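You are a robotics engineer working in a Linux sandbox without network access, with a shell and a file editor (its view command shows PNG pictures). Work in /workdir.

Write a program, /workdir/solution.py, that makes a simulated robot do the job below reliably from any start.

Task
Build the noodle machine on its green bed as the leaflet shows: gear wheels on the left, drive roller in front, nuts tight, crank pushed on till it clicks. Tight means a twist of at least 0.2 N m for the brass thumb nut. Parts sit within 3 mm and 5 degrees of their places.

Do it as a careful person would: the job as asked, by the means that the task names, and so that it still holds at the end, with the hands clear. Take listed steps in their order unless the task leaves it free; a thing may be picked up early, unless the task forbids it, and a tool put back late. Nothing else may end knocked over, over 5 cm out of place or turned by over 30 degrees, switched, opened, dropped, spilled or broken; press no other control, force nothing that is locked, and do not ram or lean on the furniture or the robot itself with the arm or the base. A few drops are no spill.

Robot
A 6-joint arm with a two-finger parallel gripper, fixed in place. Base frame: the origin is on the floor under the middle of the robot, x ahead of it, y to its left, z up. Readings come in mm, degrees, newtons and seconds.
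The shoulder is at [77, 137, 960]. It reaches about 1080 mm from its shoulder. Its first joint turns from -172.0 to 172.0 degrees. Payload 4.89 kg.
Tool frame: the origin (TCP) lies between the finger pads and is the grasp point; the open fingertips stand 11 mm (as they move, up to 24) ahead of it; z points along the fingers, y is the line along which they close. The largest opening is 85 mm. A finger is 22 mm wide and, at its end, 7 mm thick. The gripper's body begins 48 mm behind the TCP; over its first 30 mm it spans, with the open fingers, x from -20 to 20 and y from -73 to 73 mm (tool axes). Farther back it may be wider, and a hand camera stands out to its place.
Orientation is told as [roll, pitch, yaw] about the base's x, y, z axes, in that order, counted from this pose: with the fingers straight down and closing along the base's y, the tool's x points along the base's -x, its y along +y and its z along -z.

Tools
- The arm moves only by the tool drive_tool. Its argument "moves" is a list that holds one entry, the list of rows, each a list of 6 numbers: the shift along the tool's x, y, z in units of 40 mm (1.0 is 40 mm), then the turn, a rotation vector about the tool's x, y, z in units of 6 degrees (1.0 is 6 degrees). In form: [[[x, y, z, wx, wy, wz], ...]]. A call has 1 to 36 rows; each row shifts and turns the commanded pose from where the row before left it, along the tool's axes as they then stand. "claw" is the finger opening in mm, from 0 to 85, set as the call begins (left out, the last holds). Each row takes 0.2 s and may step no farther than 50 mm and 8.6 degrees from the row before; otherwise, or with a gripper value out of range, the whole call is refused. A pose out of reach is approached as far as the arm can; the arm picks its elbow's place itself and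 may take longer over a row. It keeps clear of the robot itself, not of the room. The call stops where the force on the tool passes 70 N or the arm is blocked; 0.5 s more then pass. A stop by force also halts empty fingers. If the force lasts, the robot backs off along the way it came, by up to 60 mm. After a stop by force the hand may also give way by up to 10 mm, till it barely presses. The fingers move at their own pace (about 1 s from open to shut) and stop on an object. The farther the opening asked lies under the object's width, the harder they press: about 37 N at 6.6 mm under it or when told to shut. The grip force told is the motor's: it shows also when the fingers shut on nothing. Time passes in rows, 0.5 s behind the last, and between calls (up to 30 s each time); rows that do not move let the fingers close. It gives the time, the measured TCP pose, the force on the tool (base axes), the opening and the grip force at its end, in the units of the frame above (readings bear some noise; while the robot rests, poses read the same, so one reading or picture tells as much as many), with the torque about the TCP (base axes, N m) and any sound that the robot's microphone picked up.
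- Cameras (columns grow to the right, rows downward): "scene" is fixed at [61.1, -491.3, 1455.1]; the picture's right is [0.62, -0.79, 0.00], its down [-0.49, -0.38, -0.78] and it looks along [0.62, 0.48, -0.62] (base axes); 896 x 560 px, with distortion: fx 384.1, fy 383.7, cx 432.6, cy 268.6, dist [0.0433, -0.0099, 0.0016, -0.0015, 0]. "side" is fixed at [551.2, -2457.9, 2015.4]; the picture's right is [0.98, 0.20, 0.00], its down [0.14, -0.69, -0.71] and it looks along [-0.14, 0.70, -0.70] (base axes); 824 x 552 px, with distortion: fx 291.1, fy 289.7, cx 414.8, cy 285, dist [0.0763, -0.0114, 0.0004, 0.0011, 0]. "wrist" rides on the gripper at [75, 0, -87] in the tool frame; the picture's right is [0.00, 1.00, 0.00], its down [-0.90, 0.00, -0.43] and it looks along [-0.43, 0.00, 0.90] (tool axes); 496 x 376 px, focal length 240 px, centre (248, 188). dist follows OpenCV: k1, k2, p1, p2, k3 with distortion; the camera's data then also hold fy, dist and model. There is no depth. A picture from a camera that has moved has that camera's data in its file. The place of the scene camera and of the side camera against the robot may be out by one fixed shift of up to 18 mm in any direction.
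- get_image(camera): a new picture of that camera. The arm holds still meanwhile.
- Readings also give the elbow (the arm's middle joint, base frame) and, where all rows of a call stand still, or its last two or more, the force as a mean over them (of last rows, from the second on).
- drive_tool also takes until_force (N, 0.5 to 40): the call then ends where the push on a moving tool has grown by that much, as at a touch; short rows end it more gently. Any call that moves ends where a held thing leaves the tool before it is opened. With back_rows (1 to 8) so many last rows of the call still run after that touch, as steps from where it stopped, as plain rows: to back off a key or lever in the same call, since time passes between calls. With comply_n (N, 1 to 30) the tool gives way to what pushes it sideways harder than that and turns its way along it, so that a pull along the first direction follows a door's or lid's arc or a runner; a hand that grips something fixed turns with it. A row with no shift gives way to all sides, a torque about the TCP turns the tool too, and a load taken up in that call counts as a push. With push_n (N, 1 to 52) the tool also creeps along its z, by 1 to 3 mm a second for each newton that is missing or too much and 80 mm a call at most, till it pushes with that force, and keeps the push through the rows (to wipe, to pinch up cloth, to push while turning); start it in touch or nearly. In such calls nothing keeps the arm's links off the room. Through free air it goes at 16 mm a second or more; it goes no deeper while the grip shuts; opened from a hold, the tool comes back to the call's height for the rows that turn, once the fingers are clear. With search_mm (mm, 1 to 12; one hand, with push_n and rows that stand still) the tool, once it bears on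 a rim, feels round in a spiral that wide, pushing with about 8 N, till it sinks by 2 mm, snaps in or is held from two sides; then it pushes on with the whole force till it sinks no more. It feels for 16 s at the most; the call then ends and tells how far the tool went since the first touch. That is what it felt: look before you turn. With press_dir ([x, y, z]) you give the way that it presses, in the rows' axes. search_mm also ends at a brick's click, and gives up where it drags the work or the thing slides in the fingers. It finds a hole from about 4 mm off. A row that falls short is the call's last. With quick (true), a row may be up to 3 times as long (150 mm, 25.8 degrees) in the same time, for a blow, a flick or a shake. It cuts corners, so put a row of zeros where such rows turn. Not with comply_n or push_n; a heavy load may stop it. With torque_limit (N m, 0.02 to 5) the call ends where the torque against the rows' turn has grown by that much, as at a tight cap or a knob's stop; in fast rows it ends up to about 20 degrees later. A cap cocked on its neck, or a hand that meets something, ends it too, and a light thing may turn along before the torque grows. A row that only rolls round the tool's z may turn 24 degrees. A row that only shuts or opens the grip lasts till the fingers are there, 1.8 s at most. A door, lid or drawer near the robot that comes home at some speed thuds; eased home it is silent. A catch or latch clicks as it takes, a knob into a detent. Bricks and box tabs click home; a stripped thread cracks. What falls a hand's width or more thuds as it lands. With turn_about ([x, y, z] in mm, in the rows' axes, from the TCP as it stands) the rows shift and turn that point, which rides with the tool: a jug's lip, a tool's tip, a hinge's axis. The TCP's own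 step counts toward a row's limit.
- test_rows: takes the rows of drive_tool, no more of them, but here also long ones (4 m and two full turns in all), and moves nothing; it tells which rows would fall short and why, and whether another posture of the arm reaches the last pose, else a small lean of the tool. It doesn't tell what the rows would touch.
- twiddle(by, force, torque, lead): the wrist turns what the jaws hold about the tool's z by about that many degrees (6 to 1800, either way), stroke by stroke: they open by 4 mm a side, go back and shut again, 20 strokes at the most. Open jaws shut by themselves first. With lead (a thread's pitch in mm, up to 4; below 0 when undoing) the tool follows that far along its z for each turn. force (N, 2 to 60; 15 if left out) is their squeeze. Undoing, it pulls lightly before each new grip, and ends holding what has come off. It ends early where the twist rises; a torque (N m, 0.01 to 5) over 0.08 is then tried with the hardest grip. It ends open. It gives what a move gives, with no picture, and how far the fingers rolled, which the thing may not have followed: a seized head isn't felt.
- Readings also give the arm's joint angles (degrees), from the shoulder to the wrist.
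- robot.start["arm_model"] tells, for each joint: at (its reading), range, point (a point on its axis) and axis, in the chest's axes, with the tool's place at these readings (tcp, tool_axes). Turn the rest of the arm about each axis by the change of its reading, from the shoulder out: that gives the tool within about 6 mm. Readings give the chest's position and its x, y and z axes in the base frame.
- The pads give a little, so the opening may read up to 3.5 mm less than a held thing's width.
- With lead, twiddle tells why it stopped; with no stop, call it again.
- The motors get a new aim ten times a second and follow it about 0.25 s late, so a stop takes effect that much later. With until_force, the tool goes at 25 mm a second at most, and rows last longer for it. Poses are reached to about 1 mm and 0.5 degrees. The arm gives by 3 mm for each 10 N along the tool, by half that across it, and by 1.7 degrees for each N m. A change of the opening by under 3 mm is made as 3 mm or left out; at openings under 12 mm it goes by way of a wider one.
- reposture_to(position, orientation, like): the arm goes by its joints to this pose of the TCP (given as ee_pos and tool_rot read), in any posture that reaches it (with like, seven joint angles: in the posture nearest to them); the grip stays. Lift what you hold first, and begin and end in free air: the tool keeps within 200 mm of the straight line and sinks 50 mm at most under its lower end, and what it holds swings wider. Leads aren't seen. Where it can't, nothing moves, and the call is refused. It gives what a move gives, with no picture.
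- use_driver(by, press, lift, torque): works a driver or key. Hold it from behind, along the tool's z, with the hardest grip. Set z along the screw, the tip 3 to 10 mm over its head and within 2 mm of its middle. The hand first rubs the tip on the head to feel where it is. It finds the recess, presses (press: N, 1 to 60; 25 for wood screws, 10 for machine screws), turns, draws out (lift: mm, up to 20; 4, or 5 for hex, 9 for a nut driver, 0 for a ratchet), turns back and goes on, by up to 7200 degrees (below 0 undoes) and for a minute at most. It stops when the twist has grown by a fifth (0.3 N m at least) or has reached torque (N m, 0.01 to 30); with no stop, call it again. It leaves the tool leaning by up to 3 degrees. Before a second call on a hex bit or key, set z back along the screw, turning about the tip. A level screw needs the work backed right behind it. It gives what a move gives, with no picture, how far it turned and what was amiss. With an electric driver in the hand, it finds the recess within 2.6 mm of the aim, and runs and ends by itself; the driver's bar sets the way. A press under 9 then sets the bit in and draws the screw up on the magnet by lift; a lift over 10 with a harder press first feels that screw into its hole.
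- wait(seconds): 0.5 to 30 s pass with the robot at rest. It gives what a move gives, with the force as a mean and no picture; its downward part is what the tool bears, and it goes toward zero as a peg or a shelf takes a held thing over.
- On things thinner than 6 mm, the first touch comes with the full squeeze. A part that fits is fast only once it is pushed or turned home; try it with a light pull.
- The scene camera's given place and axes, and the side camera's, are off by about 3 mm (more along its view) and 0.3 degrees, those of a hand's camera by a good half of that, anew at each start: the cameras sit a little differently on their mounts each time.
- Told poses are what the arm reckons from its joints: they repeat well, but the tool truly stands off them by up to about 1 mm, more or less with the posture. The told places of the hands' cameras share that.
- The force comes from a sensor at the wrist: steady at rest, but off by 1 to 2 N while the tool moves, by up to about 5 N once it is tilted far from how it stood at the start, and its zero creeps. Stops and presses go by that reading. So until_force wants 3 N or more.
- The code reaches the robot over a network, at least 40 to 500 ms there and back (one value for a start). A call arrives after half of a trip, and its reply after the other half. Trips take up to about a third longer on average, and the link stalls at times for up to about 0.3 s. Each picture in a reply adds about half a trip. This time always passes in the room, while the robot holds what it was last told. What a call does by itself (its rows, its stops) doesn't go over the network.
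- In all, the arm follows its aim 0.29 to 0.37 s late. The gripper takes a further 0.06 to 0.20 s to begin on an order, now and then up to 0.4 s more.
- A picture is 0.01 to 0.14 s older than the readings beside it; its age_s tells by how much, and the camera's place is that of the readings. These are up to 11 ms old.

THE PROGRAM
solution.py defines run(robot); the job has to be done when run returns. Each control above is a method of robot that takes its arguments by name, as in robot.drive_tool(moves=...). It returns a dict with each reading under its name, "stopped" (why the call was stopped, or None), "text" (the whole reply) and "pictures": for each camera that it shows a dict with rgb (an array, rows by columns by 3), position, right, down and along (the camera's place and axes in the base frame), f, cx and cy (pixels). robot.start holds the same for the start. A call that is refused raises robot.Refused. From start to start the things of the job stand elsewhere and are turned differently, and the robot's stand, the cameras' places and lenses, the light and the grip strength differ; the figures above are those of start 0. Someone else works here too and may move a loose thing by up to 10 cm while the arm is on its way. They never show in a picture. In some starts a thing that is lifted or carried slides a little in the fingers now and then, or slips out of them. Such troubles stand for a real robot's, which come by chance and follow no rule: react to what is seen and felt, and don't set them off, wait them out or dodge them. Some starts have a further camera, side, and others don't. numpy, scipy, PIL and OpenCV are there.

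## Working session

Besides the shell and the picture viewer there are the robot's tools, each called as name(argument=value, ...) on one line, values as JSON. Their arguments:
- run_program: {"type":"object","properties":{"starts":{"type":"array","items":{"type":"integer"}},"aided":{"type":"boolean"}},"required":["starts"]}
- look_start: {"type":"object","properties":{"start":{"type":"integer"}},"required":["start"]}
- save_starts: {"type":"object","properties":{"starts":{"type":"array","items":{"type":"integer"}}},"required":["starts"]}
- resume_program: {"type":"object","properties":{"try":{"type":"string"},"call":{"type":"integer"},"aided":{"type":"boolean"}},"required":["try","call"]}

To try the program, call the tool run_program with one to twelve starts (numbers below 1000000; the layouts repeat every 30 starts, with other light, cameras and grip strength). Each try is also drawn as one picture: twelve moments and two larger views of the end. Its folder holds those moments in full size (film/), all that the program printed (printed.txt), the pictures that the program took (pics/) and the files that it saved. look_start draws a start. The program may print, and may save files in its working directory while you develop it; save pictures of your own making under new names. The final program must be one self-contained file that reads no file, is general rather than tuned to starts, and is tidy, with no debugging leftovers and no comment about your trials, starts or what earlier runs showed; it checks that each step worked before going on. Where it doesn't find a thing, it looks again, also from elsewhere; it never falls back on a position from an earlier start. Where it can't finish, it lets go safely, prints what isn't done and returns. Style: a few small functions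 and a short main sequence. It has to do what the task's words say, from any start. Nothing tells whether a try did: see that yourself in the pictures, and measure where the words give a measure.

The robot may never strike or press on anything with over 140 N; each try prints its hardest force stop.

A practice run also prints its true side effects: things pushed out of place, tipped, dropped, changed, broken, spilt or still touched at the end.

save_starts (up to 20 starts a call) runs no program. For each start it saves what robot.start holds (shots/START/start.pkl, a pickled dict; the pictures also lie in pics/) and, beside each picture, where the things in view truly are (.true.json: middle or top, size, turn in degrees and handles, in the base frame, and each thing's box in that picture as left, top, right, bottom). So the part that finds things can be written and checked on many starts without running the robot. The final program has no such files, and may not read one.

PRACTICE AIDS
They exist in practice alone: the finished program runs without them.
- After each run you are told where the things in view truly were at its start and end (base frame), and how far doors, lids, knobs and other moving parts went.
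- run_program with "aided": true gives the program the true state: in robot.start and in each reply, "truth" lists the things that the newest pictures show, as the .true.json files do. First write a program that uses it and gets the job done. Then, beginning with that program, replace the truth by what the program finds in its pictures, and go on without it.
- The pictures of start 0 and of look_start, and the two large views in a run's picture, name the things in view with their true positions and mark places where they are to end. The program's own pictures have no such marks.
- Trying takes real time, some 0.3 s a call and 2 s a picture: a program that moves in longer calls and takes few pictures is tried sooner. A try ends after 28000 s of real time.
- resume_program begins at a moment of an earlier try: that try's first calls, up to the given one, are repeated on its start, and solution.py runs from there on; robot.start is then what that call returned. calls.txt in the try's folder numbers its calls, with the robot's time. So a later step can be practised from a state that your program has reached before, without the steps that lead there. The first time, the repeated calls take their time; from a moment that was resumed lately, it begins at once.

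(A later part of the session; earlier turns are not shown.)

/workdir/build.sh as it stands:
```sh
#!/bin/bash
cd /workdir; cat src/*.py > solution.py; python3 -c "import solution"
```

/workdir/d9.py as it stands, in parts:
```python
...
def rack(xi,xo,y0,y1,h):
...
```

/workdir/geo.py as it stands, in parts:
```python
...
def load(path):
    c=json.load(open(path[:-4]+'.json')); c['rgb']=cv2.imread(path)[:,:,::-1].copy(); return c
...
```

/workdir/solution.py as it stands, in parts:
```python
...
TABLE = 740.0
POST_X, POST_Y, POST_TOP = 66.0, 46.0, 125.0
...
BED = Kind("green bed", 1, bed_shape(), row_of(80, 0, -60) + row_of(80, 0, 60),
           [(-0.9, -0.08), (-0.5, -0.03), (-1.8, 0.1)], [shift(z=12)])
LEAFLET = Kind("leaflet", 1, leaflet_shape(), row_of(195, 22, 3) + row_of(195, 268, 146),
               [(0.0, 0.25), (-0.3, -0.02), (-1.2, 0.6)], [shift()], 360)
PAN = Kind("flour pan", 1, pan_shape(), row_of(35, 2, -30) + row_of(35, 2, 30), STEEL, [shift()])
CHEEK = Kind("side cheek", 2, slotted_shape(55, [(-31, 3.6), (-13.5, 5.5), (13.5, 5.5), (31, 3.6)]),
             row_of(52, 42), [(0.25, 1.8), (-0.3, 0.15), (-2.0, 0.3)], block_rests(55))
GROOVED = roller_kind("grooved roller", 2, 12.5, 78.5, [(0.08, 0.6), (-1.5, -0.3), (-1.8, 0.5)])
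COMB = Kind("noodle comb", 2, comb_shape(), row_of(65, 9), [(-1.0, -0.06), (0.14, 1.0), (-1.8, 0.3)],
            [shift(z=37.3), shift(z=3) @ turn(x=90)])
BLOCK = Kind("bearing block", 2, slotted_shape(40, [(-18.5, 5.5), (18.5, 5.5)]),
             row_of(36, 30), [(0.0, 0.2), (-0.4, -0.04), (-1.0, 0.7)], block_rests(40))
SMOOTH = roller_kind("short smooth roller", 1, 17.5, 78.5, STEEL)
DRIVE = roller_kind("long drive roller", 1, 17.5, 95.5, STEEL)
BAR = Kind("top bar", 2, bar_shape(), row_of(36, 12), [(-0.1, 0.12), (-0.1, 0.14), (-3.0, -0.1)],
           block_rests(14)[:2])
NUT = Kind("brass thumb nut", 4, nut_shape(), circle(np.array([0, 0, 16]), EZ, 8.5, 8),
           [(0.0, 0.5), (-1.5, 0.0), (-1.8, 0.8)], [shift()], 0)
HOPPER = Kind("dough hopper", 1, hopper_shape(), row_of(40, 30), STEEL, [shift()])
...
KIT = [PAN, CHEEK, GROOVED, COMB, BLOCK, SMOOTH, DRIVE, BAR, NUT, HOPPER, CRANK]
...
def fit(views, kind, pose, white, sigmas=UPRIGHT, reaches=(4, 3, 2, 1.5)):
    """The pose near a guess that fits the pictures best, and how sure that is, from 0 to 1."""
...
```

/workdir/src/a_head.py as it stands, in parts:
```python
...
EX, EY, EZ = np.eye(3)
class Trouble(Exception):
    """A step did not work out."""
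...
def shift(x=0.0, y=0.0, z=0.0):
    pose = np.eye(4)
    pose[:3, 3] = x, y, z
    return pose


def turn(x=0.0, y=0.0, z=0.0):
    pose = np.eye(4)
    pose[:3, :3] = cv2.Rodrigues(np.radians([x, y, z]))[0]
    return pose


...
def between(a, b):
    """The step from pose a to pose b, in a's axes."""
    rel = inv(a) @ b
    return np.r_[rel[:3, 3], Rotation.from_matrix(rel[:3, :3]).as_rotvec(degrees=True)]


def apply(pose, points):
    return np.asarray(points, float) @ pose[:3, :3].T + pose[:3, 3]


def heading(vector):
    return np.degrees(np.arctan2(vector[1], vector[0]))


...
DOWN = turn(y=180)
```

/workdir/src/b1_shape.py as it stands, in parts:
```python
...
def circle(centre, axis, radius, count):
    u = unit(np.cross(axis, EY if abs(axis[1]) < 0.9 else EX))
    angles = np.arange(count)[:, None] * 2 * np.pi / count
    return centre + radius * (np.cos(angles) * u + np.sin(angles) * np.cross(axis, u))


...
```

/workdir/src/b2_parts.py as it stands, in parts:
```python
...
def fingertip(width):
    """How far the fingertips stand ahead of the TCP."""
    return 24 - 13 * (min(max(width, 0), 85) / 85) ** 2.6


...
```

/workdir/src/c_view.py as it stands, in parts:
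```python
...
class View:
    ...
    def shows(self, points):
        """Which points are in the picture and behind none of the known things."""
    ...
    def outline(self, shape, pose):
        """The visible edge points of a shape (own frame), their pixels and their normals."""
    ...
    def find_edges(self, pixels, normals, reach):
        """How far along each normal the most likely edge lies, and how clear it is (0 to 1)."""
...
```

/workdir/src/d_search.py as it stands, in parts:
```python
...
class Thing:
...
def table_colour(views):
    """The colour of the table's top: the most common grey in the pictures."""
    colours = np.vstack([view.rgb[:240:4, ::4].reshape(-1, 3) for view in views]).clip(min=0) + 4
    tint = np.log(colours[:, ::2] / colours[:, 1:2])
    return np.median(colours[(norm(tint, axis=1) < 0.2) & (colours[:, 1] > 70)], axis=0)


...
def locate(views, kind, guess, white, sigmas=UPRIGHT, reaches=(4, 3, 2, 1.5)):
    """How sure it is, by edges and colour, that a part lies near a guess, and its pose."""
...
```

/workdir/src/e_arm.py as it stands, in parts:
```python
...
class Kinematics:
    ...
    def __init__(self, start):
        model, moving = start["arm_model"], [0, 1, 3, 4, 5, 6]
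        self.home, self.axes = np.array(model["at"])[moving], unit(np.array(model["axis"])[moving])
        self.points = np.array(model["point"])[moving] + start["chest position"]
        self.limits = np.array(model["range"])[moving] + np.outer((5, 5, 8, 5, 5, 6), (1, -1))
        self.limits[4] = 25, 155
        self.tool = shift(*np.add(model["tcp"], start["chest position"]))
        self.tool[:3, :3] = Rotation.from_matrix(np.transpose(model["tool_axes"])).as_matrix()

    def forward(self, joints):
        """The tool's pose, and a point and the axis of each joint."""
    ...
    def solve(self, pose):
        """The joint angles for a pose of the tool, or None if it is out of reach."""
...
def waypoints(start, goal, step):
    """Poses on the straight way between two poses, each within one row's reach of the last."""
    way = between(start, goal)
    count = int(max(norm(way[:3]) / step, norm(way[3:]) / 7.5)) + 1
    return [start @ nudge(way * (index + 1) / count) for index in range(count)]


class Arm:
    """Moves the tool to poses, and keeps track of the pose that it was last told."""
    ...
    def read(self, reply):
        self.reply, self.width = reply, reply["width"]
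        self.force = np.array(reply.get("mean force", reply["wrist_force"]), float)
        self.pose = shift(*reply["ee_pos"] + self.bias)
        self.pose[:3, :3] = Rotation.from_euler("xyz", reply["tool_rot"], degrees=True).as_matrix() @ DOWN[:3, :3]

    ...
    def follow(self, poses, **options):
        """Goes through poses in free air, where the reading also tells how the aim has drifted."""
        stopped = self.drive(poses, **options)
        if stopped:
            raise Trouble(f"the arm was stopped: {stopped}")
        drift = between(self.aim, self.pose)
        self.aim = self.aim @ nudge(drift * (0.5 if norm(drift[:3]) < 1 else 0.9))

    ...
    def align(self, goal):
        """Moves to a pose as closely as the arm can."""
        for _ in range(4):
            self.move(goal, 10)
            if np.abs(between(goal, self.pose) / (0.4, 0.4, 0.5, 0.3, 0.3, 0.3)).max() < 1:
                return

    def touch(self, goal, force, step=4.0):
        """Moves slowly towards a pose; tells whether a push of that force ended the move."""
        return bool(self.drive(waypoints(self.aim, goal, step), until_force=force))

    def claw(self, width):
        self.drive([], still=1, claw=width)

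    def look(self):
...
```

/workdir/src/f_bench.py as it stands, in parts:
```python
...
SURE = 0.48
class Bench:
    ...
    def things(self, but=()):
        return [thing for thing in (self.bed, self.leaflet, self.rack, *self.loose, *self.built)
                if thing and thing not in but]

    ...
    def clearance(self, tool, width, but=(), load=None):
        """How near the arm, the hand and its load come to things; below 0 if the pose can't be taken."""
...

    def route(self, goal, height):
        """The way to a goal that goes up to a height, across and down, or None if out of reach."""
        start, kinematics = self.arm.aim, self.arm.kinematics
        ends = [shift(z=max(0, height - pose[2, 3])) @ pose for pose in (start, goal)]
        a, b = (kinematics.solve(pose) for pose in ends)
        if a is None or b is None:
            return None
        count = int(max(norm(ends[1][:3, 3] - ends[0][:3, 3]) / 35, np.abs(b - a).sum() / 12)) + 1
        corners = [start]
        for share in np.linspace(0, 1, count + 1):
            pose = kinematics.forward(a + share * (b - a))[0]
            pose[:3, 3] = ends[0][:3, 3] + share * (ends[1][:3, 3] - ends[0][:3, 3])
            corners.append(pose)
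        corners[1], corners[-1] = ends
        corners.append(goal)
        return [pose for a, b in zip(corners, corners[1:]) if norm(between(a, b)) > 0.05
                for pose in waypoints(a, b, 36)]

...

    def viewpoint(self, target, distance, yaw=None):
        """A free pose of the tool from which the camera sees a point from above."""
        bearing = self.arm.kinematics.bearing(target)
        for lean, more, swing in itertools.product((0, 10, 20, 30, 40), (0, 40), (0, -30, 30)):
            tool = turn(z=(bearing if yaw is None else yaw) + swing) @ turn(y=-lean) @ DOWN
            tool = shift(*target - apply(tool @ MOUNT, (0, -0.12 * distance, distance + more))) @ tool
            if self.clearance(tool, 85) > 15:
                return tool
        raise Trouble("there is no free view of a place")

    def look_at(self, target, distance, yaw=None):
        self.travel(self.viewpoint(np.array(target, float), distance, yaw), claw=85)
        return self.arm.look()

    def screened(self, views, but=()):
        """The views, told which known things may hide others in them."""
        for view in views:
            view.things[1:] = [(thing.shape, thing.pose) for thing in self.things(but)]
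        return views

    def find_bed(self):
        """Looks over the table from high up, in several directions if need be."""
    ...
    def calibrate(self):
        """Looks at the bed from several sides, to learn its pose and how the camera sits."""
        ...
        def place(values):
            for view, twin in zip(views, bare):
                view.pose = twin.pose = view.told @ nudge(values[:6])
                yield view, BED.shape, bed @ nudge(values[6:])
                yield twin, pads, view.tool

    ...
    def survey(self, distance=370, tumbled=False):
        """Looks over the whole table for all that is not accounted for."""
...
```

```bash
cd /workdir; python3 - <<'EOF'
p='src/f_bench.py'; s=open(p).read()
i=s.index('    def route('); j=s.index('    def viewpoint(')
s=s[:i]+'''    def crossing(self, goal, height):
        """The poses that lead from over the hand to over a goal, no lower than a height."""
        kinematics = self.arm.kinematics
        start, end = (shift(z=max(0, height - pose[2, 3])) @ pose for pose in (self.arm.aim, goal))
        a, b = kinematics.solve(start), kinematics.solve(end)
        if a is None or b is None:
            return []
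        count = int(max(norm(end[:3, 3] - start[:3, 3]) / 34, np.abs(b - a).sum() / 12)) + 1
        poses = []
        for share in np.arange(1, count) / count:
            poses.append(kinematics.forward(a + share * (b - a))[0])
            poses[-1][:3, 3] = start[:3, 3] + share * (end[:3, 3] - start[:3, 3])
        return [start, *poses, end]

    def travel(self, goal, **options):
        """Takes the hand up, across and down to a goal, by the lowest way that clears everything."""
        best, width = (-50.0, None), options.get("claw", self.arm.width)
        for height in range(830, 1101, 20):
            way = self.crossing(goal, height)
            room = min((self.clearance(pose, width, load=self.held) for pose in way), default=-100)
            if room > best[0] + 2:
                best = room, way
            if room > 15:
                break
        debug("travel", best[0], best[1] and best[1][0][2, 3], best[1] and best[1][-1][2, 3])
        if best[0] < 0:
            raise Trouble("there is no free way to a place")
        corners = [self.arm.aim, *best[1], goal]
        self.arm.follow([pose for a, b in zip(corners, corners[1:]) if norm(between(a, b)) > 0.05
                         for pose in waypoints(a, b, 36)], **options)

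'''+s[j:]
open(p,'w').write(s)
EOF
cat > src/g_jobs.py <<'EOF'


# ---------------------------------------------------------------- the leaflet's steps

class Grip:
    """A pose of the tool in a part's frame, with the fingertips at a point; the less usual costs more."""

    def __init__(self, point, width, yaw, lean=0, roll=0, cost=0.0, spare=10):
        self.width, self.opening = width, min(width + spare, 85)
        self.tool = (shift(*point) @ turn(z=yaw) @ turn(x=roll) @ turn(y=-lean) @ DOWN
                     @ shift(z=-fingertip(width)))
        self.cost = cost + abs(lean) / 15


def across(z, width, offsets=(0,), leans=(0,), cost=0.0, spare=10):
    """Grips across a long part."""
    return [Grip((x, 0, z), width, yaw, lean, cost=cost + abs(x) / 10, spare=spare)
            for x, yaw, lean in itertools.product(offsets, (0, 180), leans)]


def by_wall(side, distance, z, slope, offsets, leans, cost=0.0):
    """Grips on the wall of a vessel that faces a side, and on the wall opposite."""
    return [Grip(apply(turn(z=side + half), (x, -distance, z)), 3, side + half + yaw, lean, -slope if yaw else slope,
                 cost + abs(x) / 10, spare=13)
            for half, x, yaw, lean in itertools.product((0, 180), offsets, (0, 180), leans)]


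class Job:
    """A part's way into the machine.

    The seats are poses of the part that all count as its place. It is guided from entry above
    its seat on, and may be let go up to fall above it, where the fingers have no room.
    """

    def __init__(self, name, kind, seats, grips, entry, fall=0.0):
        self.name, self.kind, self.seats, self.entry, self.fall = name, kind, seats, entry, fall
        self.grips = sorted(grips, key=lambda grip: grip.cost)


def either_way(seat):
    return [seat, seat @ turn(z=180)]


def post_jobs(kind, z, grips, fall=0.0):
    return [Job(f"{name} {kind.name}", kind, either_way(shift(side * POST_X, 0, z) @ turn(z=90)), grips,
                POST_TOP - z, fall) for name, side in (("left", -1), ("right", 1))]


def roller_job(name, kind, y, z, radius, tilt):
    grips = [grip for depth in (7, 4.5) for grip in across(-depth, 2 * radius, cost=(7 - depth) / 2)]
    return Job(f"{name} {kind.name}", kind, [shift(0, y, z) @ turn(x=tilt)], grips, 11, 1.5)


def comb_job(name, y):
    return Job(f"{name} noodle comb", COMB, either_way(shift(0, y, 44)), across(7, 6, spare=8), 11, 11)


def block_grips(height):
    return across(height - 22, 20, (0, -10, 10, -20, 20), (0, -15, 15, -30))


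PAN_GRIPS = (by_wall(0, 66, 8, 9, (0, -15, 15), (0, -15, -30))
             + by_wall(90, 50.5, 8, 9, (0, -15, 15), (0, 15, -15, 30), 1))
HOPPER_LEANS = range(0, 61, 10)
HOPPER_GRIPS = (across(26, 55, (0, -25, 25), HOPPER_LEANS, spare=14)
                + by_wall(90, 52.3, 26, 0, (0,), HOPPER_LEANS, 1)
                + by_wall(0, 20.5, 26, 21.5, (0, -25, 25), HOPPER_LEANS, 1))
NUT_GRIPS = [Grip((0, 0, 3.5), 26, yaw) for yaw in range(0, 360, 30)]

FRAME_JOBS = [
    Job("flour pan", PAN, either_way(shift()), PAN_GRIPS, 6),
    *post_jobs(CHEEK, 0, block_grips(55)),
    roller_job("back", GROOVED, 13.5, 49, 12.5, 0), roller_job("front", GROOVED, -13.5, 49, 12.5, 50),
    comb_job("back", 31), comb_job("front", -31),
    *post_jobs(BLOCK, 55, block_grips(40)),
    roller_job("back", SMOOTH, 18.5, 89, 17.5, 0), roller_job("front", DRIVE, -18.5, 89, 17.5, 45),
    *post_jobs(BAR, 95, across(6, 20, (0, -10, 10, -20, 20), (0, -15, 15, -30)), 12)]
NUT_JOBS = [Job(f"{'front' if j < 0 else 'back'} {'left' if i < 0 else 'right'} thumb nut", NUT,
                [shift(i * POST_X, j * POST_Y, 109) @ turn(z=yaw) for yaw in range(0, 360, 90)], NUT_GRIPS, 16)
            for i, j in ((-1, 1), (1, -1), (1, 1), (-1, -1))]
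HOPPER_JOB = Job("dough hopper", HOPPER, either_way(shift(z=109)), HOPPER_GRIPS, 11)
EOF
cat > src/h_work.py <<'EOF'


# ---------------------------------------------------------------- handling

IN_HAND = (3, 0.6, 3, 2, 4, 1.5)
FREE = (2, 2, 2, 2, 2, 2)
NUDGES = [(0, 0), (0, 0), (0.9, 0), (-0.9, 0), (0, 0.9), (0, -0.9)]


class Fitter(Bench):
    """Takes parts from the table and sets them into the machine."""

    def seat_pose(self, seat, height=0.0):
        return self.bed.pose @ shift(z=height) @ seat

    def fall(self, job, seat, tool, width, but=()):
        """How far above its seat a part has to be let go for the fingers to have room, or None."""
        for height in np.arange(0, job.fall + 0.1, 0.5):
            if all(self.clearance(self.seat_pose(seat, height) @ tool, opening, but) > 0.3
                   for opening in (width + 4, width)):
                return height
        return None

    def choose(self, job, things):
        """The part, the grip and the seat that leave the hand the most room."""
        best = -np.inf, None
        for grip, thing in itertools.product(job.grips, things):
            if best[0] > 5 - grip.cost:
                break
            tool = thing.pose @ grip.tool
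            joints = self.arm.kinematics.solve(tool)
            if joints is None or self.arm.kinematics.solve(shift(z=50) @ tool) is None:
                continue
            room = min(self.clearance(tool @ shift(z=-back), grip.opening, [thing]) + back / 20 for back in (0, 40))
            for seat in job.seats if room > 0.5 else ():
                fall = self.fall(job, seat, grip.tool, grip.width, [thing])
                placed = self.arm.kinematics.solve(self.seat_pose(seat, 130) @ grip.tool)
                if fall is not None and placed is not None:
                    twist = max(abs(joints[5]), abs(placed[5]), 90) - 90
                    score = min(room, 5) - grip.cost - fall / 5 - twist / 40
                    if score > best[0]:
                        best = score, (thing, grip, seat)
        if best[1] is None:
            raise Trouble(f"there is no free grip on the {job.kind.name}")
        debug("choose", best[0], best[1][1].cost, best[1][1].tool[:3, 3], best[1][1].tool[:3, 2])
        return best[1]

    def update(self, view):
        """Checks the loose things that show in a view; those that have gone are forgotten."""
        racked = [thing for thing in self.loose if self.rack and thing.pose[2, 3] > TABLE + 30
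                  and np.all(np.abs(apply(inv(self.rack.pose), thing.pose[:3, 3])) < (5, 128, 45))]
        if racked and view.shows(np.array([thing.pose[:3, 3] + 20 * EZ for thing in racked])).any():
            move, sure = fit(self.screened([view], [self.rack, *racked]), [self.rack, *racked], (2, 2, .5, .01, .01, 1))
            debug("rack", sure, between(self.rack.pose, move @ self.rack.pose))
            for thing in (self.rack, *racked) if sure > 0.4 else ():
                thing.pose = move @ thing.pose
        for thing in list(self.loose):
            self.screened([view], [thing])
            near = norm(thing.pose[:3, 3] - view.pose[:3, 3]) < 330
            if near and view.shows(apply(thing.pose, thing.shape.cloud)).mean() > 0.75:
                sigmas = (0.3, 0.3, 0.2, 0.01, 0.01, 0.2) if thing in racked else (3, 3, 0.3, 0.01, 0.01, 3)
                sure, pose = locate([view], thing.kind, thing.pose, self.white, sigmas, (3, 2, 1.5))
                debug("  see", thing.kind.name, sure, between(thing.pose, pose)[[0, 1, 2, 5]])
                if sure > SURE - 0.15:
                    thing.pose = pose
                elif thing not in racked:
                    self.loose.remove(thing)
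        snap(view, self.loose)

    def sight(self, thing, grip):
        """Looks at a part from close over its grip; tells whether it is still there."""
        tool = thing.pose @ grip.tool
        for back in (110, 150, 190):
            if self.clearance(tool @ shift(z=-back), 85) > 16:
                self.travel(tool @ shift(z=-back), claw=85)
                view = self.arm.look()
                break
        else:
            view = self.look_at(thing.pose[:3, 3], 260)
        self.update(view)
        return thing in self.loose

    def check_hold(self, view):
        """Measures how the part lies in the fingers."""
        self.screened([view])
        guess = view.tool @ self.held.pose
        move, sure = fit([view], [Thing(self.held.kind, guess)], IN_HAND, (8, 5, 3, 2, 1.5), view.tool)
        debug("hold", sure, between(np.eye(4), inv(view.tool) @ move @ view.tool), self.arm.width, self.arm.force)
        snap(view, [Thing(self.held.kind, move @ guess)])
        if sure < 0.3:
            raise Trouble(f"the {self.held.kind.name} is not in the fingers")
        self.held.pose = inv(view.tool) @ move @ guess

    def check_machine(self, view):
        """Measures where the machine stands, as seen from this posture of the arm."""
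        machine = [self.bed, *self.built]
        self.screened([view], machine)
        if self.held:
            view.things.append((self.held.shape, view.tool @ self.held.pose))
        move, sure = fit([view], machine, (0.6, 0.6, 0.4, 0.01, 0.01, 0.2), (3, 2, 1.5))
        debug("machine", sure, between(self.bed.pose, move @ self.bed.pose))
        for thing in machine if sure > 0.3 else ():
            thing.pose = move @ thing.pose
        snap(view, machine)

    def pick(self, job):
        """Takes a part for a job; returns the grip and the seat that goes with it."""
        arm = self.arm
        thing, grip, seat = self.choose(job, [thing for thing in self.loose if thing.kind is job.kind])
        if not self.sight(thing, grip):
            raise Trouble(f"the {job.kind.name} is not where it was")
        thing, grip, seat = self.choose(job, [thing])
        tool = thing.pose @ grip.tool
        self.travel(tool @ shift(z=-45), claw=grip.opening)
        arm.align(tool @ shift(z=-35))
        if arm.touch(tool, 6):
            arm.move(tool @ shift(z=-45))
            raise Trouble(f"the fingers met something on the way to the {job.kind.name}")
        arm.claw(0)
        debug("gripped", arm.width, arm.force, between(tool, arm.pose))
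        self.loose.remove(thing)
        self.held = Thing(thing.kind, inv(tool) @ thing.pose)
        arm.move(shift(z=25) @ tool, 8)
        self.check_hold(arm.look())
        return grip, seat

    def aim_at(self, seat, height):
        """The pose of the tool that has the held part at a height over a seat."""
        return self.seat_pose(seat, height) @ inv(self.held.pose)

    def bring(self, seat, height):
        """Carries the part to a height over its seat, and sets it there by sight."""
        self.travel(self.aim_at(seat, height + 10))
        view = self.arm.look()
        self.check_hold(view)
        self.check_machine(view)
        self.arm.align(self.aim_at(seat, height))

    def lower(self, job, seat, width):
        """Lowers the part as far as the fingers have room; where it catches, it is tried a little aside."""
        arm = self.arm
        for x, y in NUDGES:
            aside = shift(x, y) @ seat
            self.bring(aside, job.entry + 3)
            fall = self.fall(job, aside, inv(self.held.pose), width)
            debug("fall", fall, between(self.aim_at(aside, job.entry + 3), arm.pose))
            if fall is None:
                raise Trouble(f"the {job.kind.name} has slid too far in the fingers")
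            end = fall or -1.0
            for height, step in ((job.entry - 5, 1.2), (end + 4, 5), (end, 1.2)):
                if end <= height < job.entry and arm.touch(self.aim_at(aside, height), 5, step):
                    break
            left = between(self.aim_at(aside, fall), arm.pose) @ np.r_[arm.pose[2, :3], 0, 0, 0]
            debug("lowered", left, arm.force, arm.reply["stopped"])
            if left < 1.8:
                return
            arm.move(self.aim_at(aside, job.entry + 8), 10)
        raise Trouble(f"the {job.kind.name} does not go in")

    def let_go(self, width):
        """Opens the fingers a little and draws them back."""
        arm = self.arm
        arm.claw(max(width + 4, 12))
        self.held = None
        arm.move(arm.aim @ shift(z=-40), 12)

    def inspect(self, job, seat):
        """Looks at the part in the machine; tells how it lies against its seat."""
        view = self.look_at(self.seat_pose(seat)[:3, 3], 230, heading(-self.arm.aim[:3, 0]))
        thing = Thing(job.kind, self.seat_pose(seat))
        self.built.append(thing)
        self.check_machine(view)
        move, sure = fit(self.screened([view], [thing]), [thing], FREE, (5, 3, 2, 1.5))
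        thing.pose = move @ thing.pose
        debug("inspect", job.name, sure, between(self.seat_pose(seat), thing.pose))
        snap(view, [thing])

    def install(self, job):
        grip, seat = self.pick(job)
        self.lower(job, seat, grip.width)
        self.let_go(grip.width)
        self.inspect(job, seat)
EOF
cat > src/z_main.py <<'EOF'


import sys, os, pickle, json, time, traceback
np.set_printoptions(suppress=True,precision=2,linewidth=200)
LOG=None; CALLS=[0]; SN=[0]
def debug(*a):
    print(f'[{CALLS[0]}]',*[np.round(x,2) if isinstance(x,(float,np.ndarray,np.floating)) else x for x in a], file=LOG or sys.stdout, flush=True)
def snap(view,things):
    if LOG is None: return
    im=cv2.resize((255*(view.rgb[:,:,::-1].clip(0,255)/255)**0.75).astype(np.uint8),None,fx=2,fy=2,interpolation=cv2.INTER_CUBIC)
    keep=view.things; view.things=[t for t in keep if not any(t[0] is x.shape and norm(t[1]-x.pose)<4 for x in things)]
    for t in things:
        p,px,n=view.outline(t.shape,t.pose); o,c=view.find_edges(px,n,1.5)
        for q,oo,cc in zip(px,o,c):
            cv2.circle(im,tuple(int(v) for v in ((q+0.5)*32-8)),12,(0,255,0) if cc>0.4 and abs(oo)<0.8 else (0,0,255),-1,cv2.LINE_AA,4)
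    view.things=keep
    SN[0]+=1; cv2.imwrite(f's{CALLS[0]:03d}_{SN[0]:03d}.jpg',im[::-1,::-1])
class Counted:
    def __init__(self,robot): self.r=robot; self.start=robot.start; self.Refused=robot.Refused
    def __getattr__(self,n):
        f=getattr(self.r,n)
        def g(**k):
            CALLS[0]+=1; r=f(**k)
            with open('replies.txt','a') as o: print(f'[{CALLS[0]}]',n,{a:b for a,b in k.items() if a!='moves'},len(k.get('moves',[[]])[0]),r['text'].replace('\n',' | '),file=o)
            return r
        return g
KINDS={k.name:k for k in KIT+[BED,RACK,LEAFLET]}
def save(b):
    P=lambda t:t and (t.kind.name,t.pose)
    pickle.dump(dict(start={k:v for k,v in b.start.items() if k!='pictures'},arm=(b.arm.correction,b.arm.bias,b.arm.aim),white=b.white,one=[P(t) for t in (b.bed,b.leaflet,b.rack,b.held)],loose=[P(t) for t in b.loose],built=[P(t) for t in b.built],calls=CALLS[0]),open(f'state{CALLS[0]}.pkl','wb'))
    debug('SAVED')
def restore(robot,f):
    d=pickle.load(open(f,'rb')); now=robot.start; robot.start=d['start']; arm=Arm(robot); b=Fitter(arm); b.start=d['start']
    arm.correction,arm.bias,arm.aim=d['arm']
    if 'ee_pos' in now: arm.read(now)
    else: arm.pose=arm.aim; arm.width=85
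    T=lambda p:p and Thing(KINDS[p[0]],p[1])
    b.white=d['white']; b.bed,b.leaflet,b.rack,b.held=map(T,d['one']); b.loose=list(map(T,d['loose'])); b.built=list(map(T,d['built'])); CALLS[0]=d['calls']
    return b
def run(robot):
    global LOG
    LOG=open('log.txt','w'); fresh='arm_model' in robot.start and robot.start.get('t',0)<0.1; robot=Counted(robot); t0=time.time()
    try:
        exec(open('/workdir/exp.py').read(),dict(globals(),robot=robot,fresh=fresh))
    except Exception:
        traceback.print_exc(file=LOG); print(traceback.format_exc()[-300:])
    print('real',round(time.time()-t0))
EOF
cat > exp.py <<'EOF'
b=Fitter(Arm(robot)); b.start=robot.start
b.find_bed(); b.calibrate(); b.survey(); save(b)
for job in FRAME_JOBS[:3]:
    b.install(job); save(b)
EOF
./build.sh
```

```text
(no output)
```

run_program(starts=[0])

```text
start 0: the program ran to its end; ended at 250 s after 128 calls; force stops 0; side effects: none; picture: runs/009_start0/film.png
truly, at the start (base frame, mm): flour pan middle [772.0, -282.0, 751.0], turned -43.0 degrees; side cheek middle [430.0, -232.0, 768.0], turned 109.0 degrees; bearing block middle [530.0, -99.0, 760.0], turned 47.0 degrees; top bar middle [547.0, -263.0, 752.0], turned 30.0 degrees; side cheek middle [665.0, -341.0, 768.0], turned -53.0 degrees; bearing block middle [642.0, -411.0, 760.0], turned -47.0 degrees; top bar middle [571.0, -402.0, 752.0], turned -42.0 degrees; noodle comb middle [714.0, 117.0, 773.0], turned -128.0 degrees; noodle comb middle [740.0, 97.0, 773.0], turned -128.0 degrees; grooved roller middle [773.0, 77.0, 780.0], turned -38.0 degrees; grooved roller middle [809.0, 50.0, 780.0], turned -38.0 degrees; long drive roller middle [843.0, 12.0, 780.0], turned -38.0 degrees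; short smooth roller middle [891.0, -13.0, 780.0], turned -38.0 degrees; dough hopper middle [1065.0, -174.0, 760.0], turned 104.0 degrees; brass thumb nut middle [379.0, -301.0, 748.0], turned -157.0 degrees; brass thumb nut middle [479.0, -341.0, 748.0], turned -160.0 degrees
truly, at the end (base frame, mm): flour pan middle [663.0, -139.0, 769.0], turned 45.0 degrees; side cheek middle [708.0, -92.0, 782.0], turned 135.0 degrees; bearing block middle [530.0, -99.0, 760.0], turned 47.0 degrees; top bar middle [547.0, -263.0, 752.0], turned 30.0 degrees; side cheek middle [615.0, -185.0, 782.0], turned -45.0 degrees; bearing block middle [642.0, -411.0, 760.0], turned -47.0 degrees; top bar middle [571.0, -402.0, 752.0], turned -42.0 degrees; noodle comb middle [714.0, 117.0, 773.0], turned -128.0 degrees; noodle comb middle [740.0, 97.0, 773.0], turned -128.0 degrees; grooved roller middle [773.0, 77.0, 780.0], turned -38.0 degrees; grooved roller middle [809.0, 50.0, 780.0], turned -38.0 degrees; long drive roller middle [843.0, 12.0, 780.0], turned -38.0 degrees; short smooth roller middle [891.0, -13.0, 780.0], turned -38.0 degrees; dough hopper middle [1065.0, -174.0, 760.0], turned 104.0 degrees; brass thumb nut middle [379.0, -301.0, 748.0], turned -157.0 degrees; brass thumb nut middle [479.0, -341.0, 748.0], turned -160.0 degrees
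real 368
```

```bash
cd /workdir/runs/009_start0; grep -v found log.txt | cut -c1-170; ls; sed -n '28,50p' replies.txt | cut -c1-420
```

```text
[0] travel 398.71 1145.8 1200.0
[2] travel 25.0 1200.14 967.96
[4] travel 25.0 967.72 967.96
[6] travel 25.0 967.75 967.96
[8] travel 25.0 968.18 967.96
[10] cal [ 0.31 -1.86  1.31  0.   -0.07 -0.09] 0.84 [ 661.69 -137.29  751.7 ] -44.96 [124.42 127.28 128.47] [0.58 0.42 0.13]
[10] travel 25.0 967.94 1017.84
[12] travel 25.0 1016.86 1017.83
[14] travel 25.0 1018.03 1017.81
[16] travel 25.0 1018.57 1017.82
[18] travel 25.0 1017.8 1006.19
[20] travel 25.0 1006.33 1017.84
[22] travel 25.0 1017.12 1017.86
[24] leaflet 0.83 [108.92 255.4  -12.22]
[24] rack [0.16 0.19 0.21 0.22 0.23 0.26 0.26 0.26 0.29 0.4  0.62 0.62]
[24] SAVED
[24] choose 5.0 0.0 [  0.   -69.75  31.7 ] [-0.    0.16 -0.99]
[24] travel 25.0 1018.3 880.49
[26]   see flour pan 0.82 [-0.29  0.12 -0.15 -0.09]
[26]   see side cheek 0.73 [ 0.13  0.31 -0.06  0.04]
[26] choose 5.0 0.0 [  0.   -69.75  31.7 ] [-0.    0.16 -0.99]
[26] travel 25.0 880.25 830.0
[32] gripped 2.9 [ 0.76 -0.36  0.5 ] [ 0.65 -0.54 -0.46 -0.5  -0.22 -0.09]
[34] hold 0.39 [ 0.01  0.21 -1.09 -0.26  0.14  0.23] 2.9 [ 0.68 -0.2  -0.82]
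[34] travel 20.18 930.0 930.0
[36] hold 0.41 [-0.87 -0.04  1.5   0.03  0.77  0.01] 2.9 [ 1.18 -0.17 -1.43]
[36] machine 0.68 [-0.29 -0.43 -0.39 -0.    0.    0.03]
[38] fall 0.0 [-0.16 -0.12 -0.   -0.04 -0.26 -0.11]
[39] lowered 2.92 [0.32 0.47 3.76] stopped in row 9: the force on the tool changed by as much as was asked; the commanded pose now lies on the row's line, as far along as
[40] travel 20.62 930.0 930.0
[42] hold 0.44 [-0.18  0.03  0.51  0.18  0.45  0.02] 2.9 [ 0.96 -0.23 -1.44]
[42] machine 0.65 [ 0.41  0.03 -0.29 -0.    0.   -0.03]
[46] fall 0.0 [-0.31  0.15  0.41 -0.16 -0.03 -0.19]
[49] lowered 2.57 [ 0.7 -0.2 -1. ] stopped in row 5: the force on the tool changed by as much as was asked; the commanded pose now lies on the row's line, as far along as
[50] travel 20.52 930.0 930.0
[52] hold 0.45 [ 0.35  0.15  0.43  0.2   0.01 -0.23] 2.9 [ 1.13 -0.3  -1.39]
[52] machine 0.66 [ 0.04  0.01 -0.16  0.    0.    0.02]
[55] fall 0.0 [-0.1  -0.38  0.42  0.15  0.18  0.18]
[58] lowered 2.54 [0.8 0.4 0.5] stopped in row 3: the force on the tool changed by as much as was asked; the commanded pose now lies on the row's line, as far along as th
[59] travel 20.05 930.0 930.0
[61] hold 0.45 [ 0.18  0.05  0.06  0.1   0.05 -0.03] 2.9 [ 0.81 -0.28 -1.48]
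[61] machine 0.66 [-0.21  0.11 -0.1   0.   -0.   -0.03]
[64] fall 0.0 [ 0.25 -0.2  -0.29  0.15  0.11  0.04]
[67] lowered 1.91 [-0.36 -0.74  3.89] stopped in row 6: the force on the tool changed by as much as was asked; the commanded pose now lies on the row's line, as far along
[68] travel 20.17 930.0 930.0
[70] hold 0.41 [ 0.67  0.03  0.15  0.   -0.44 -0.09] 2.9 [ 1.19 -0.45 -1.43]
[70] machine 0.62 [-0.01  0.12 -0.12  0.    0.    0.01]
[71] fall 0.0 [-0.11 -0.11 -0.03  0.06  0.09 -0.01]
[74] lowered 1.75 [ 0.8 -0.4  0.4] stopped in row 5: the force on the tool changed by as much as was asked; the commanded pose now lies on the row's line, as far along as
[76] travel 25.0 830.0 883.16
[78] machine 0.62 [ 0.18  0.26  0.72  0.   -0.   -0.03]
[78] inspect flour pan 0.48 [-0.09 -0.91  1.75  3.03  3.13 -0.13]
[78] SAVED
[78] choose 5.0 0.0 [ 0.  -0.  56.7] [-0.  0. -1.]
[78] travel 25.0 930.0 930.0
[80]   see top bar 0.93 [-0.08 -0.1  -0.03 -0.09]
[80]   see brass thumb nut 0.72 [ 0.21  0.15 -0.01  0.  ]
[80]   see brass thumb nut 0.8 [-0.04 -0.06  0.01 -0.  ]
[80]   see side cheek 0.84 [ 0.12 -0.12  0.04  0.21]
[80]   see bearing block 0.86 [ 0.03 -0.02  0.02 -0.06]
[80]   see brass thumb nut 0.73 [-0.13  0.16 -0.    0.  ]
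[80] choose 5.0 0.0 [ 0.  -0.  56.7] [-0.  0. -1.]
[80] travel 25.0 905.72 850.0
[87] gripped 20.0 [ 0.3  -0.1   0.53] [ 0.1   0.28  0.33 -0.1   0.1   0.08]
[89] hold 0.83 [ 0.31  0.07 -0.81  0.2   0.17  0.03] 20.0 [ 0.34 -0.05 -3.26]
[89] travel 19.19 950.0 950.0
[91] hold 0.73 [ 0.27  0.03  0.38 -0.17 -0.71 -0.01] 20.0 [ 0.3  -0.23 -3.02]
[91] machine 0.5 [-0.07 -0.13  0.21  0.   -0.    0.05]
[93] fall 0.0 [ 0.07 -0.23  0.43  0.13 -0.24 -0.02]
[95] lowered 48.47 [ 0.9 -1.  -3.6] stopped in row 17: the force on the tool changed by as much as was asked; the commanded pose now lies on the row's line, as far along 
[96] travel 18.55 950.0 950.0
[98] hold 0.78 [ 0.08  0.03 -0.05 -0.03 -0.72 -0.04] 20.0 [ 0.56 -0.08 -3.03]
[98] machine 0.47 [ 0.01  0.09  0.14  0.   -0.    0.01]
[101] fall 0.0 [ 0.06  0.25  0.35  0.2   0.04 -0.05]
[104] lowered 1.65 [-1.26  0.49  4.01] stopped in row 6: the force on the tool changed by as much as was asked; the commanded pose now lies on the row's line, as far alon
[106] travel 21.91 849.44 884.24
[108] machine 0.6 [ 0.01  0.43  0.12  0.   -0.   -0.06]
[108] inspect left side cheek 0.7 [-0.35  0.5  -0.12  0.31 -0.22 -0.15]
[108] SAVED
[108] choose 5.0 0.0 [ 0.  -0.  56.7] [-0.  0. -1.]
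[108] travel 25.0 930.0 930.0
[110]   see top bar 0.93 [ 0.12  0.01 -0.01  0.07]
[110]   see brass thumb nut 0.67 [-0.03  0.07 -0.01  0.  ]
[110]   see brass thumb nut 0.68 [-0.   -0.13 -0.02  0.  ]
[110]   see crank 0.79 [ 0.16 -0.   -0.02  0.32]
[110]   see bearing block 0.79 [ 0.21 -0.09  0.05  0.09]
[110]   see side cheek 0.8 [ 0.23 -0.34 -0.01 -0.01]
[110] choose 5.0 0.0 [ 0.  -0.  56.7] [-0.  0. -1.]
[110] travel 25.0 906.48 850.0
[115] gripped 20.0 [ 0.26 -0.13  0.19] [-0.43  0.08  0.28 -0.1  -0.2   0.09]
[117] hold 0.76 [ 0.06  0.04 -0.24  0.08  0.66 -0.04] 20.0 [ 0.18 -0.27 -3.32]
[117] travel 18.11 950.0 950.0
[119] hold 0.83 [ 0.36 -0.06  0.41 -0.13 -0.82 -0.02] 20.0 [ 0.59 -0.24 -3.16]
[119] machine 0.4 [-0.24 -0.3   0.22  0.   -0.    0.12]
[121] fall 0.0 [-0.02 -0.36  0.11  0.15  0.15  0.16]
[124] lowered 1.09 [-0.95  0.72  3.34] stopped in row 6: the force on the tool changed by as much as was asked; the commanded pose now lies on the row's line, as far alon
[126] travel 23.26 849.97 884.58
[128] machine 0.48 [ 0.12  0.16 -0.38  0.   -0.   -0.09]
[128] inspect right side cheek 0.54 [-0.63 -0.66 -0.11 -0.17 -0.39  0.02]
[128] SAVED
calls.txt
film
film.png
log.txt
pics
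printed.txt
replies.txt
s026_001.jpg
s034_002.jpg
s036_003.jpg
s036_004.jpg
s042_005.jpg
s042_006.jpg
s052_007.jpg
s052_008.jpg
s061_009.jpg
s061_010.jpg
s070_011.jpg
s070_012.jpg
s078_013.jpg
s078_014.jpg
s080_015.jpg
s089_016.jpg
s091_017.jpg
s091_018.jpg
s098_019.jpg
s098_020.jpg
s108_021.jpg
s108_022.jpg
s110_023.jpg
s117_024.jpg
s119_025.jpg
s119_026.jpg
s128_027.jpg
s128_028.jpg
solution.py
state108.pkl
state128.pkl
state24.pkl
state78.pkl
[28] drive_tool {} 3 t: 65.7 | ee_pos: [823.5, -228.4, 806.6] | tool_rot: [-9.1, -0.1, -43.3] | wrist_force: [0.5, -0.6, 0.5] | mean force: [0.75, -0.53, 0.51] | torque: [0.08, 0.05, 0.01] | width: 16.1 | gripper_force: 0.1 | joint angles: [-23.7, 54.2, 0.0, 59.6, 110.8, 98.6, 19.8] | elbow: [378.0, -132.1, 1208.9] | joints allow a turn about the tool's z of: [150.0, -190.0] | chest position: [0.0, -0.0, 960.0] | che
[29] drive_tool {} 3 t: 67.0 | ee_pos: [823.2, -228.5, 806.5] | tool_rot: [-9.1, 0.4, -43.8] | wrist_force: [0.2, 0.0, 0.0] | mean force: [0.54, -0.21, 0.7] | torque: [0.0, 0.02, 0.01] | width: 16.1 | gripper_force: 0.0 | joint angles: [-23.8, 54.4, 0.0, 59.1, 110.0, 98.4, 20.2] | elbow: [378.8, -133.1, 1208.1] | joints allow a turn about the tool's z of: [150.0, -190.0] | chest position: [0.0, -0.0, 960.0] | chest a
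[30] drive_tool {} 3 t: 68.4 | ee_pos: [823.2, -228.4, 806.6] | tool_rot: [-9.1, -0.1, -43.3] | wrist_force: [0.6, -0.5, 0.5] | mean force: [0.64, -0.52, 0.51] | torque: [0.08, 0.09, 0.0] | width: 16.1 | gripper_force: 0.1 | joint angles: [-23.7, 54.1, 0.0, 59.7, 110.8, 98.6, 19.8] | elbow: [378.0, -132.1, 1209.0] | joints allow a turn about the tool's z of: [150.0, -190.0] | chest position: [0.0, -0.0, 960.0] | ches
[31] drive_tool {'until_force': 6} 11 t: 71.3 | ee_pos: [818.6, -231.8, 772.2] | tool_rot: [-9.1, -0.1, -43.3] | wrist_force: [1.1, -0.6, 0.4] | mean force: [0.93, -0.52, 0.34] | torque: [0.08, 0.15, -0.01] | width: 16.1 | gripper_force: 0.2 | joint angles: [-24.1, 56.0, 0.0, 61.6, 114.7, 98.7, 19.5] | elbow: [385.1, -136.9, 1198.1] | joints allow a turn about the tool's z of: [150.0, -190.0] | chest position: [0.0, 
[32] drive_tool {'claw': 0} 1 t: 72.9 | ee_pos: [818.5, -231.9, 772.3] | tool_rot: [-8.5, -0.2, -43.3] | wrist_force: [1.0, -0.7, 0.1] | mean force: [0.76, -0.36, 0.5] | torque: [0.14, 0.09, 0.0] | width: 2.9 | gripper_force: 32.3 | joint angles: [-24.2, 55.8, 0.0, 62.1, 115.2, 98.1, 19.3] | elbow: [382.9, -138.2, 1199.1] | joints allow a turn about the tool's z of: [150.0, -190.0] | chest position: [0.0, -0.0, 960.0
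[33] drive_tool {} 6 t: 74.8 | ee_pos: [819.1, -232.3, 797.0] | tool_rot: [-8.8, -0.2, -43.3] | wrist_force: [0.6, 0.0, -0.9] | mean force: [0.68, -0.2, -0.82] | torque: [0.04, 0.02, -0.02] | width: 2.9 | gripper_force: 32.0 | joint angles: [-24.1, 54.2, 0.0, 61.0, 112.5, 98.4, 19.4] | elbow: [378.0, -134.9, 1208.0] | joints allow a turn about the tool's z of: [150.0, -190.0] | chest position: [0.0, -0.0, 960.0] | ch
[34] get_image {'camera': 'wrist'} 0 taken
[35] drive_tool {} 29 t: 82.3 | ee_pos: [611.6, -88.4, 802.1] | tool_rot: [-8.9, -0.2, 45.1] | wrist_force: [0.7, 0.0, -0.9] | mean force: [1.18, -0.17, -1.43] | torque: [0.04, 0.14, 0.02] | width: 2.9 | gripper_force: 32.3 | joint angles: [-21.5, 25.3, 0.0, 118.7, 152.3, 93.4, -66.8] | elbow: [232.0, -60.1, 1343.9] | joints allow a turn about the tool's z of: [240.0, -100.0] | chest position: [0.0, -0.0, 960.0] | ch
[36] get_image {'camera': 'wrist'} 0 taken
[37] drive_tool {} 3 t: 83.9 | ee_pos: [610.9, -88.9, 793.3] | tool_rot: [-9.3, -0.6, 45.1] | wrist_force: [0.9, -0.7, -1.5] | mean force: [1.12, -0.58, -1.27] | torque: [0.14, 0.16, 0.03] | width: 2.9 | gripper_force: 32.4 | joint angles: [-21.7, 26.3, 0.0, 119.5, 154.6, 93.1, -67.0] | elbow: [238.0, -63.1, 1341.0] | joints allow a turn about the tool's z of: [240.0, -100.0] | chest position: [0.0, -0.0, 960.0] | ch
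[38] drive_tool {} 3 t: 85.3 | ee_pos: [611.1, -88.9, 792.5] | tool_rot: [-9.2, -1.1, 45.6] | wrist_force: [0.5, -0.5, -1.4] | mean force: [0.74, -0.38, -1.18] | torque: [0.11, 0.11, 0.01] | width: 2.9 | gripper_force: 32.3 | joint angles: [-21.9, 26.4, 0.0, 119.6, 155.0, 92.5, -67.7] | elbow: [238.1, -64.0, 1341.1] | joints allow a turn about the tool's z of: [240.0, -100.0] | chest position: [0.0, -0.0, 960.0] | ch
[39] drive_tool {'until_force': 5} 9 t: 87.6 | ee_pos: [611.5, -88.7, 786.4] | tool_rot: [-9.2, -0.6, 45.6] | wrist_force: [1.0, -0.4, 0.2] | mean force: [0.32, 0.47, 3.76] | torque: [0.07, 0.16, 0.02] | width: 2.9 | gripper_force: 32.3 | joint angles: [-21.7, 27.2, 0.0, 119.5, 155.4, 93.0, -67.5] | elbow: [242.9, -65.0, 1337.9] | joints allow a turn about the tool's z of: [240.0, -100.0] | chest position: [0.0, -0.0
[40] drive_tool {} 4 t: 89.2 | ee_pos: [611.1, -88.7, 797.6] | tool_rot: [-9.2, -0.7, 45.6] | wrist_force: [1.0, -0.3, -1.6] | mean force: [0.83, -0.41, -1.28] | torque: [0.09, 0.16, -0.02] | width: 2.9 | gripper_force: 32.4 | joint angles: [-21.7, 25.7, 0.0, 119.3, 153.9, 92.9, -67.5] | elbow: [233.9, -62.1, 1342.9] | joints allow a turn about the tool's z of: [240.0, -100.0] | chest position: [0.0, -0.0, 960.0] | c
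[41] drive_tool {} 11 t: 92.2 | ee_pos: [610.8, -88.9, 802.6] | tool_rot: [-9.3, -1.3, 45.6] | wrist_force: [0.5, -0.1, -1.0] | mean force: [0.96, -0.23, -1.44] | torque: [0.07, 0.1, 0.01] | width: 2.9 | gripper_force: 32.2 | joint angles: [-22.0, 25.0, 0.0, 119.6, 153.7, 92.3, -67.7] | elbow: [229.1, -60.9, 1345.0] | joints allow a turn about the tool's z of: [240.0, -100.0] | chest position: [0.0, -0.0, 960.0] | ch
[42] get_image {'camera': 'wrist'} 0 taken
[43] drive_tool {} 3 t: 93.8 | ee_pos: [609.9, -89.6, 793.1] | tool_rot: [-9.3, -1.3, 45.6] | wrist_force: [0.6, -0.2, -1.3] | mean force: [0.89, -0.42, -1.07] | torque: [0.07, 0.11, 0.01] | width: 2.9 | gripper_force: 31.8 | joint angles: [-22.1, 26.2, 0.0, 119.9, 155.2, 92.3, -67.8] | elbow: [236.0, -64.2, 1341.1] | joints allow a turn about the tool's z of: [240.0, -100.0] | chest position: [0.0, -0.0, 960.0] | ch
[44] drive_tool {} 3 t: 95.2 | ee_pos: [610.8, -88.9, 792.1] | tool_rot: [-9.0, -1.3, 45.2] | wrist_force: [0.5, -0.2, -1.0] | mean force: [0.84, -0.43, -1.12] | torque: [0.08, 0.14, 0.01] | width: 2.9 | gripper_force: 32.3 | joint angles: [-22.0, 26.4, 0.0, 119.6, 154.8, 92.3, -67.3] | elbow: [238.1, -64.0, 1340.8] | joints allow a turn about the tool's z of: [240.0, -100.0] | chest position: [0.0, -0.0, 960.0] | ch
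[45] drive_tool {} 3 t: 96.5 | ee_pos: [610.8, -89.0, 792.8] | tool_rot: [-9.0, -1.3, 45.2] | wrist_force: [0.9, -0.6, -1.2] | mean force: [0.77, -0.31, -1.11] | torque: [0.13, 0.18, 0.01] | width: 2.9 | gripper_force: 32.3 | joint angles: [-22.0, 26.3, 0.0, 119.6, 154.7, 92.3, -67.3] | elbow: [236.8, -64.0, 1341.1] | joints allow a turn about the tool's z of: [240.0, -100.0] | chest position: [0.0, -0.0, 960.0] | ch
[46] drive_tool {} 3 t: 97.9 | ee_pos: [610.8, -89.0, 792.4] | tool_rot: [-8.9, -1.3, 45.7] | wrist_force: [0.7, -0.3, -0.9] | mean force: [0.74, -0.32, -1.09] | torque: [0.08, 0.14, 0.01] | width: 2.9 | gripper_force: 32.1 | joint angles: [-22.1, 26.3, 0.0, 119.6, 154.6, 92.2, -67.9] | elbow: [236.8, -64.0, 1341.1] | joints allow a turn about the tool's z of: [240.0, -100.0] | chest position: [0.0, -0.0, 960.0] | ch
[47] drive_tool {'until_force': 5} 9 t: 100.5 | ee_pos: [610.9, -89.0, 786.9] | tool_rot: [-9.0, -1.0, 45.7] | wrist_force: [1.6, 0.4, 2.4] | mean force: [1.35, 0.15, 2.29] | torque: [-0.1, 0.29, 0.0] | width: 2.9 | gripper_force: 31.9 | joint angles: [-22.0, 27.1, 0.0, 119.6, 155.3, 92.5, -67.8] | elbow: [241.9, -66.0, 1338.0] | joints allow a turn about the tool's z of: [240.0, -100.0] | chest position: [0.0, -0.0,
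[48] drive_tool {'until_force': 5} 3 t: 101.8 | ee_pos: [610.7, -88.8, 787.3] | tool_rot: [-8.9, -1.3, 45.7] | wrist_force: [0.5, -0.5, -1.3] | mean force: [0.99, -0.17, -0.55] | torque: [0.1, 0.1, 0.02] | width: 2.9 | gripper_force: 32.0 | joint angles: [-22.1, 27.0, 0.0, 119.7, 155.4, 92.2, -67.9] | elbow: [241.0, -66.1, 1339.2] | joints allow a turn about the tool's z of: [240.0, -100.0] | chest position: [0.0, -0
[49] drive_tool {'until_force': 5} 6 t: 103.4 | ee_pos: [610.9, -88.8, 786.4] | tool_rot: [-8.8, -0.8, 45.7] | wrist_force: [0.7, -0.2, -1.0] | torque: [0.08, 0.14, 0.01] | width: 2.9 | gripper_force: 32.1 | joint angles: [-21.9, 27.2, 0.0, 119.5, 155.1, 92.6, -67.7] | elbow: [242.9, -66.0, 1337.9] | joints allow a turn about the tool's z of: [240.0, -100.0] | chest position: [0.0, -0.0, 960.0] | chest axes: [[1.0, 0
[50] drive_tool {} 4 t: 104.9 | ee_pos: [611.3, -89.6, 798.0] | tool_rot: [-9.3, -1.3, 45.7] | wrist_force: [0.6, -0.2, -1.5] | mean force: [0.63, -0.19, -1.47] | torque: [0.06, 0.11, -0.01] | width: 2.9 | gripper_force: 32.2 | joint angles: [-22.1, 25.6, 0.0, 119.6, 154.3, 92.3, -67.9] | elbow: [232.8, -62.8, 1343.0] | joints allow a turn about the tool's z of: [240.0, -100.0] | chest position: [0.0, -0.0, 960.0] | 
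```

```bash
cd /workdir; cat > m.py <<'EOF'
import sys,glob,cv2,numpy as np
# m.py run cols scale patterns...
run,cols,scale=sys.argv[1],int(sys.argv[2]),float(sys.argv[3]); t=[]
for p in sys.argv[4:]:
    crop=None
    if '@' in p: p,c=p.split('@'); crop=list(map(int,c.split(',')))
    for f in sorted(glob.glob(f'/workdir/runs/{run}*/{p}')):
        i=cv2.imread(f)
        if 'wrist' in f: i=cv2.resize((255*(i[::-1,::-1]/255.)**0.75).astype(np.uint8),None,fx=2,fy=2,interpolation=cv2.INTER_CUBIC)
        if crop: i=i[crop[1]:crop[3],crop[0]:crop[2]]
        i=cv2.resize(i,None,fx=scale,fy=scale,interpolation=cv2.INTER_AREA if scale<1 else cv2.INTER_CUBIC)
        cv2.putText(i,f.split('/')[-1],(5,18),0,0.55,(0,255,255),1); t.append(i)
H=max(i.shape[0] for i in t);W=max(i.shape[1] for i in t)
t=[np.pad(i,((0,H-i.shape[0]),(0,W-i.shape[1]),(0,0))) for i in t]
while len(t)%cols: t.append(t[0]*0)
cv2.imwrite('/workdir/v/a.png',np.vstack([np.hstack(t[k:k+cols]) for k in range(0,len(t),cols)]))
EOF
python3 m.py 009 2 0.9 s036_003.jpg s078_014.jpg s091_017.jpg s128_028.jpg; sed -n '39p;95p' runs/009_start0/replies.txt | cut -c400-
```

```text
 position: [0.0, -0.0, 960.0] | chest axes: [[1.0, 0.0, 0.0], [0.0, 1.0, 0.0], [0.0, 0.0, 1.0]] | stopped in row 9: the force on the tool changed by as much as was asked; the commanded pose now lies on the row's line, as far along as the tool got
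hest axes: [[1.0, 0.0, 0.0], [0.0, 1.0, 0.0], [0.0, 0.0, 1.0]] | stopped in row 17: the force on the tool changed by as much as was asked; the commanded pose now lies on the row's line, as far along as the tool got
```

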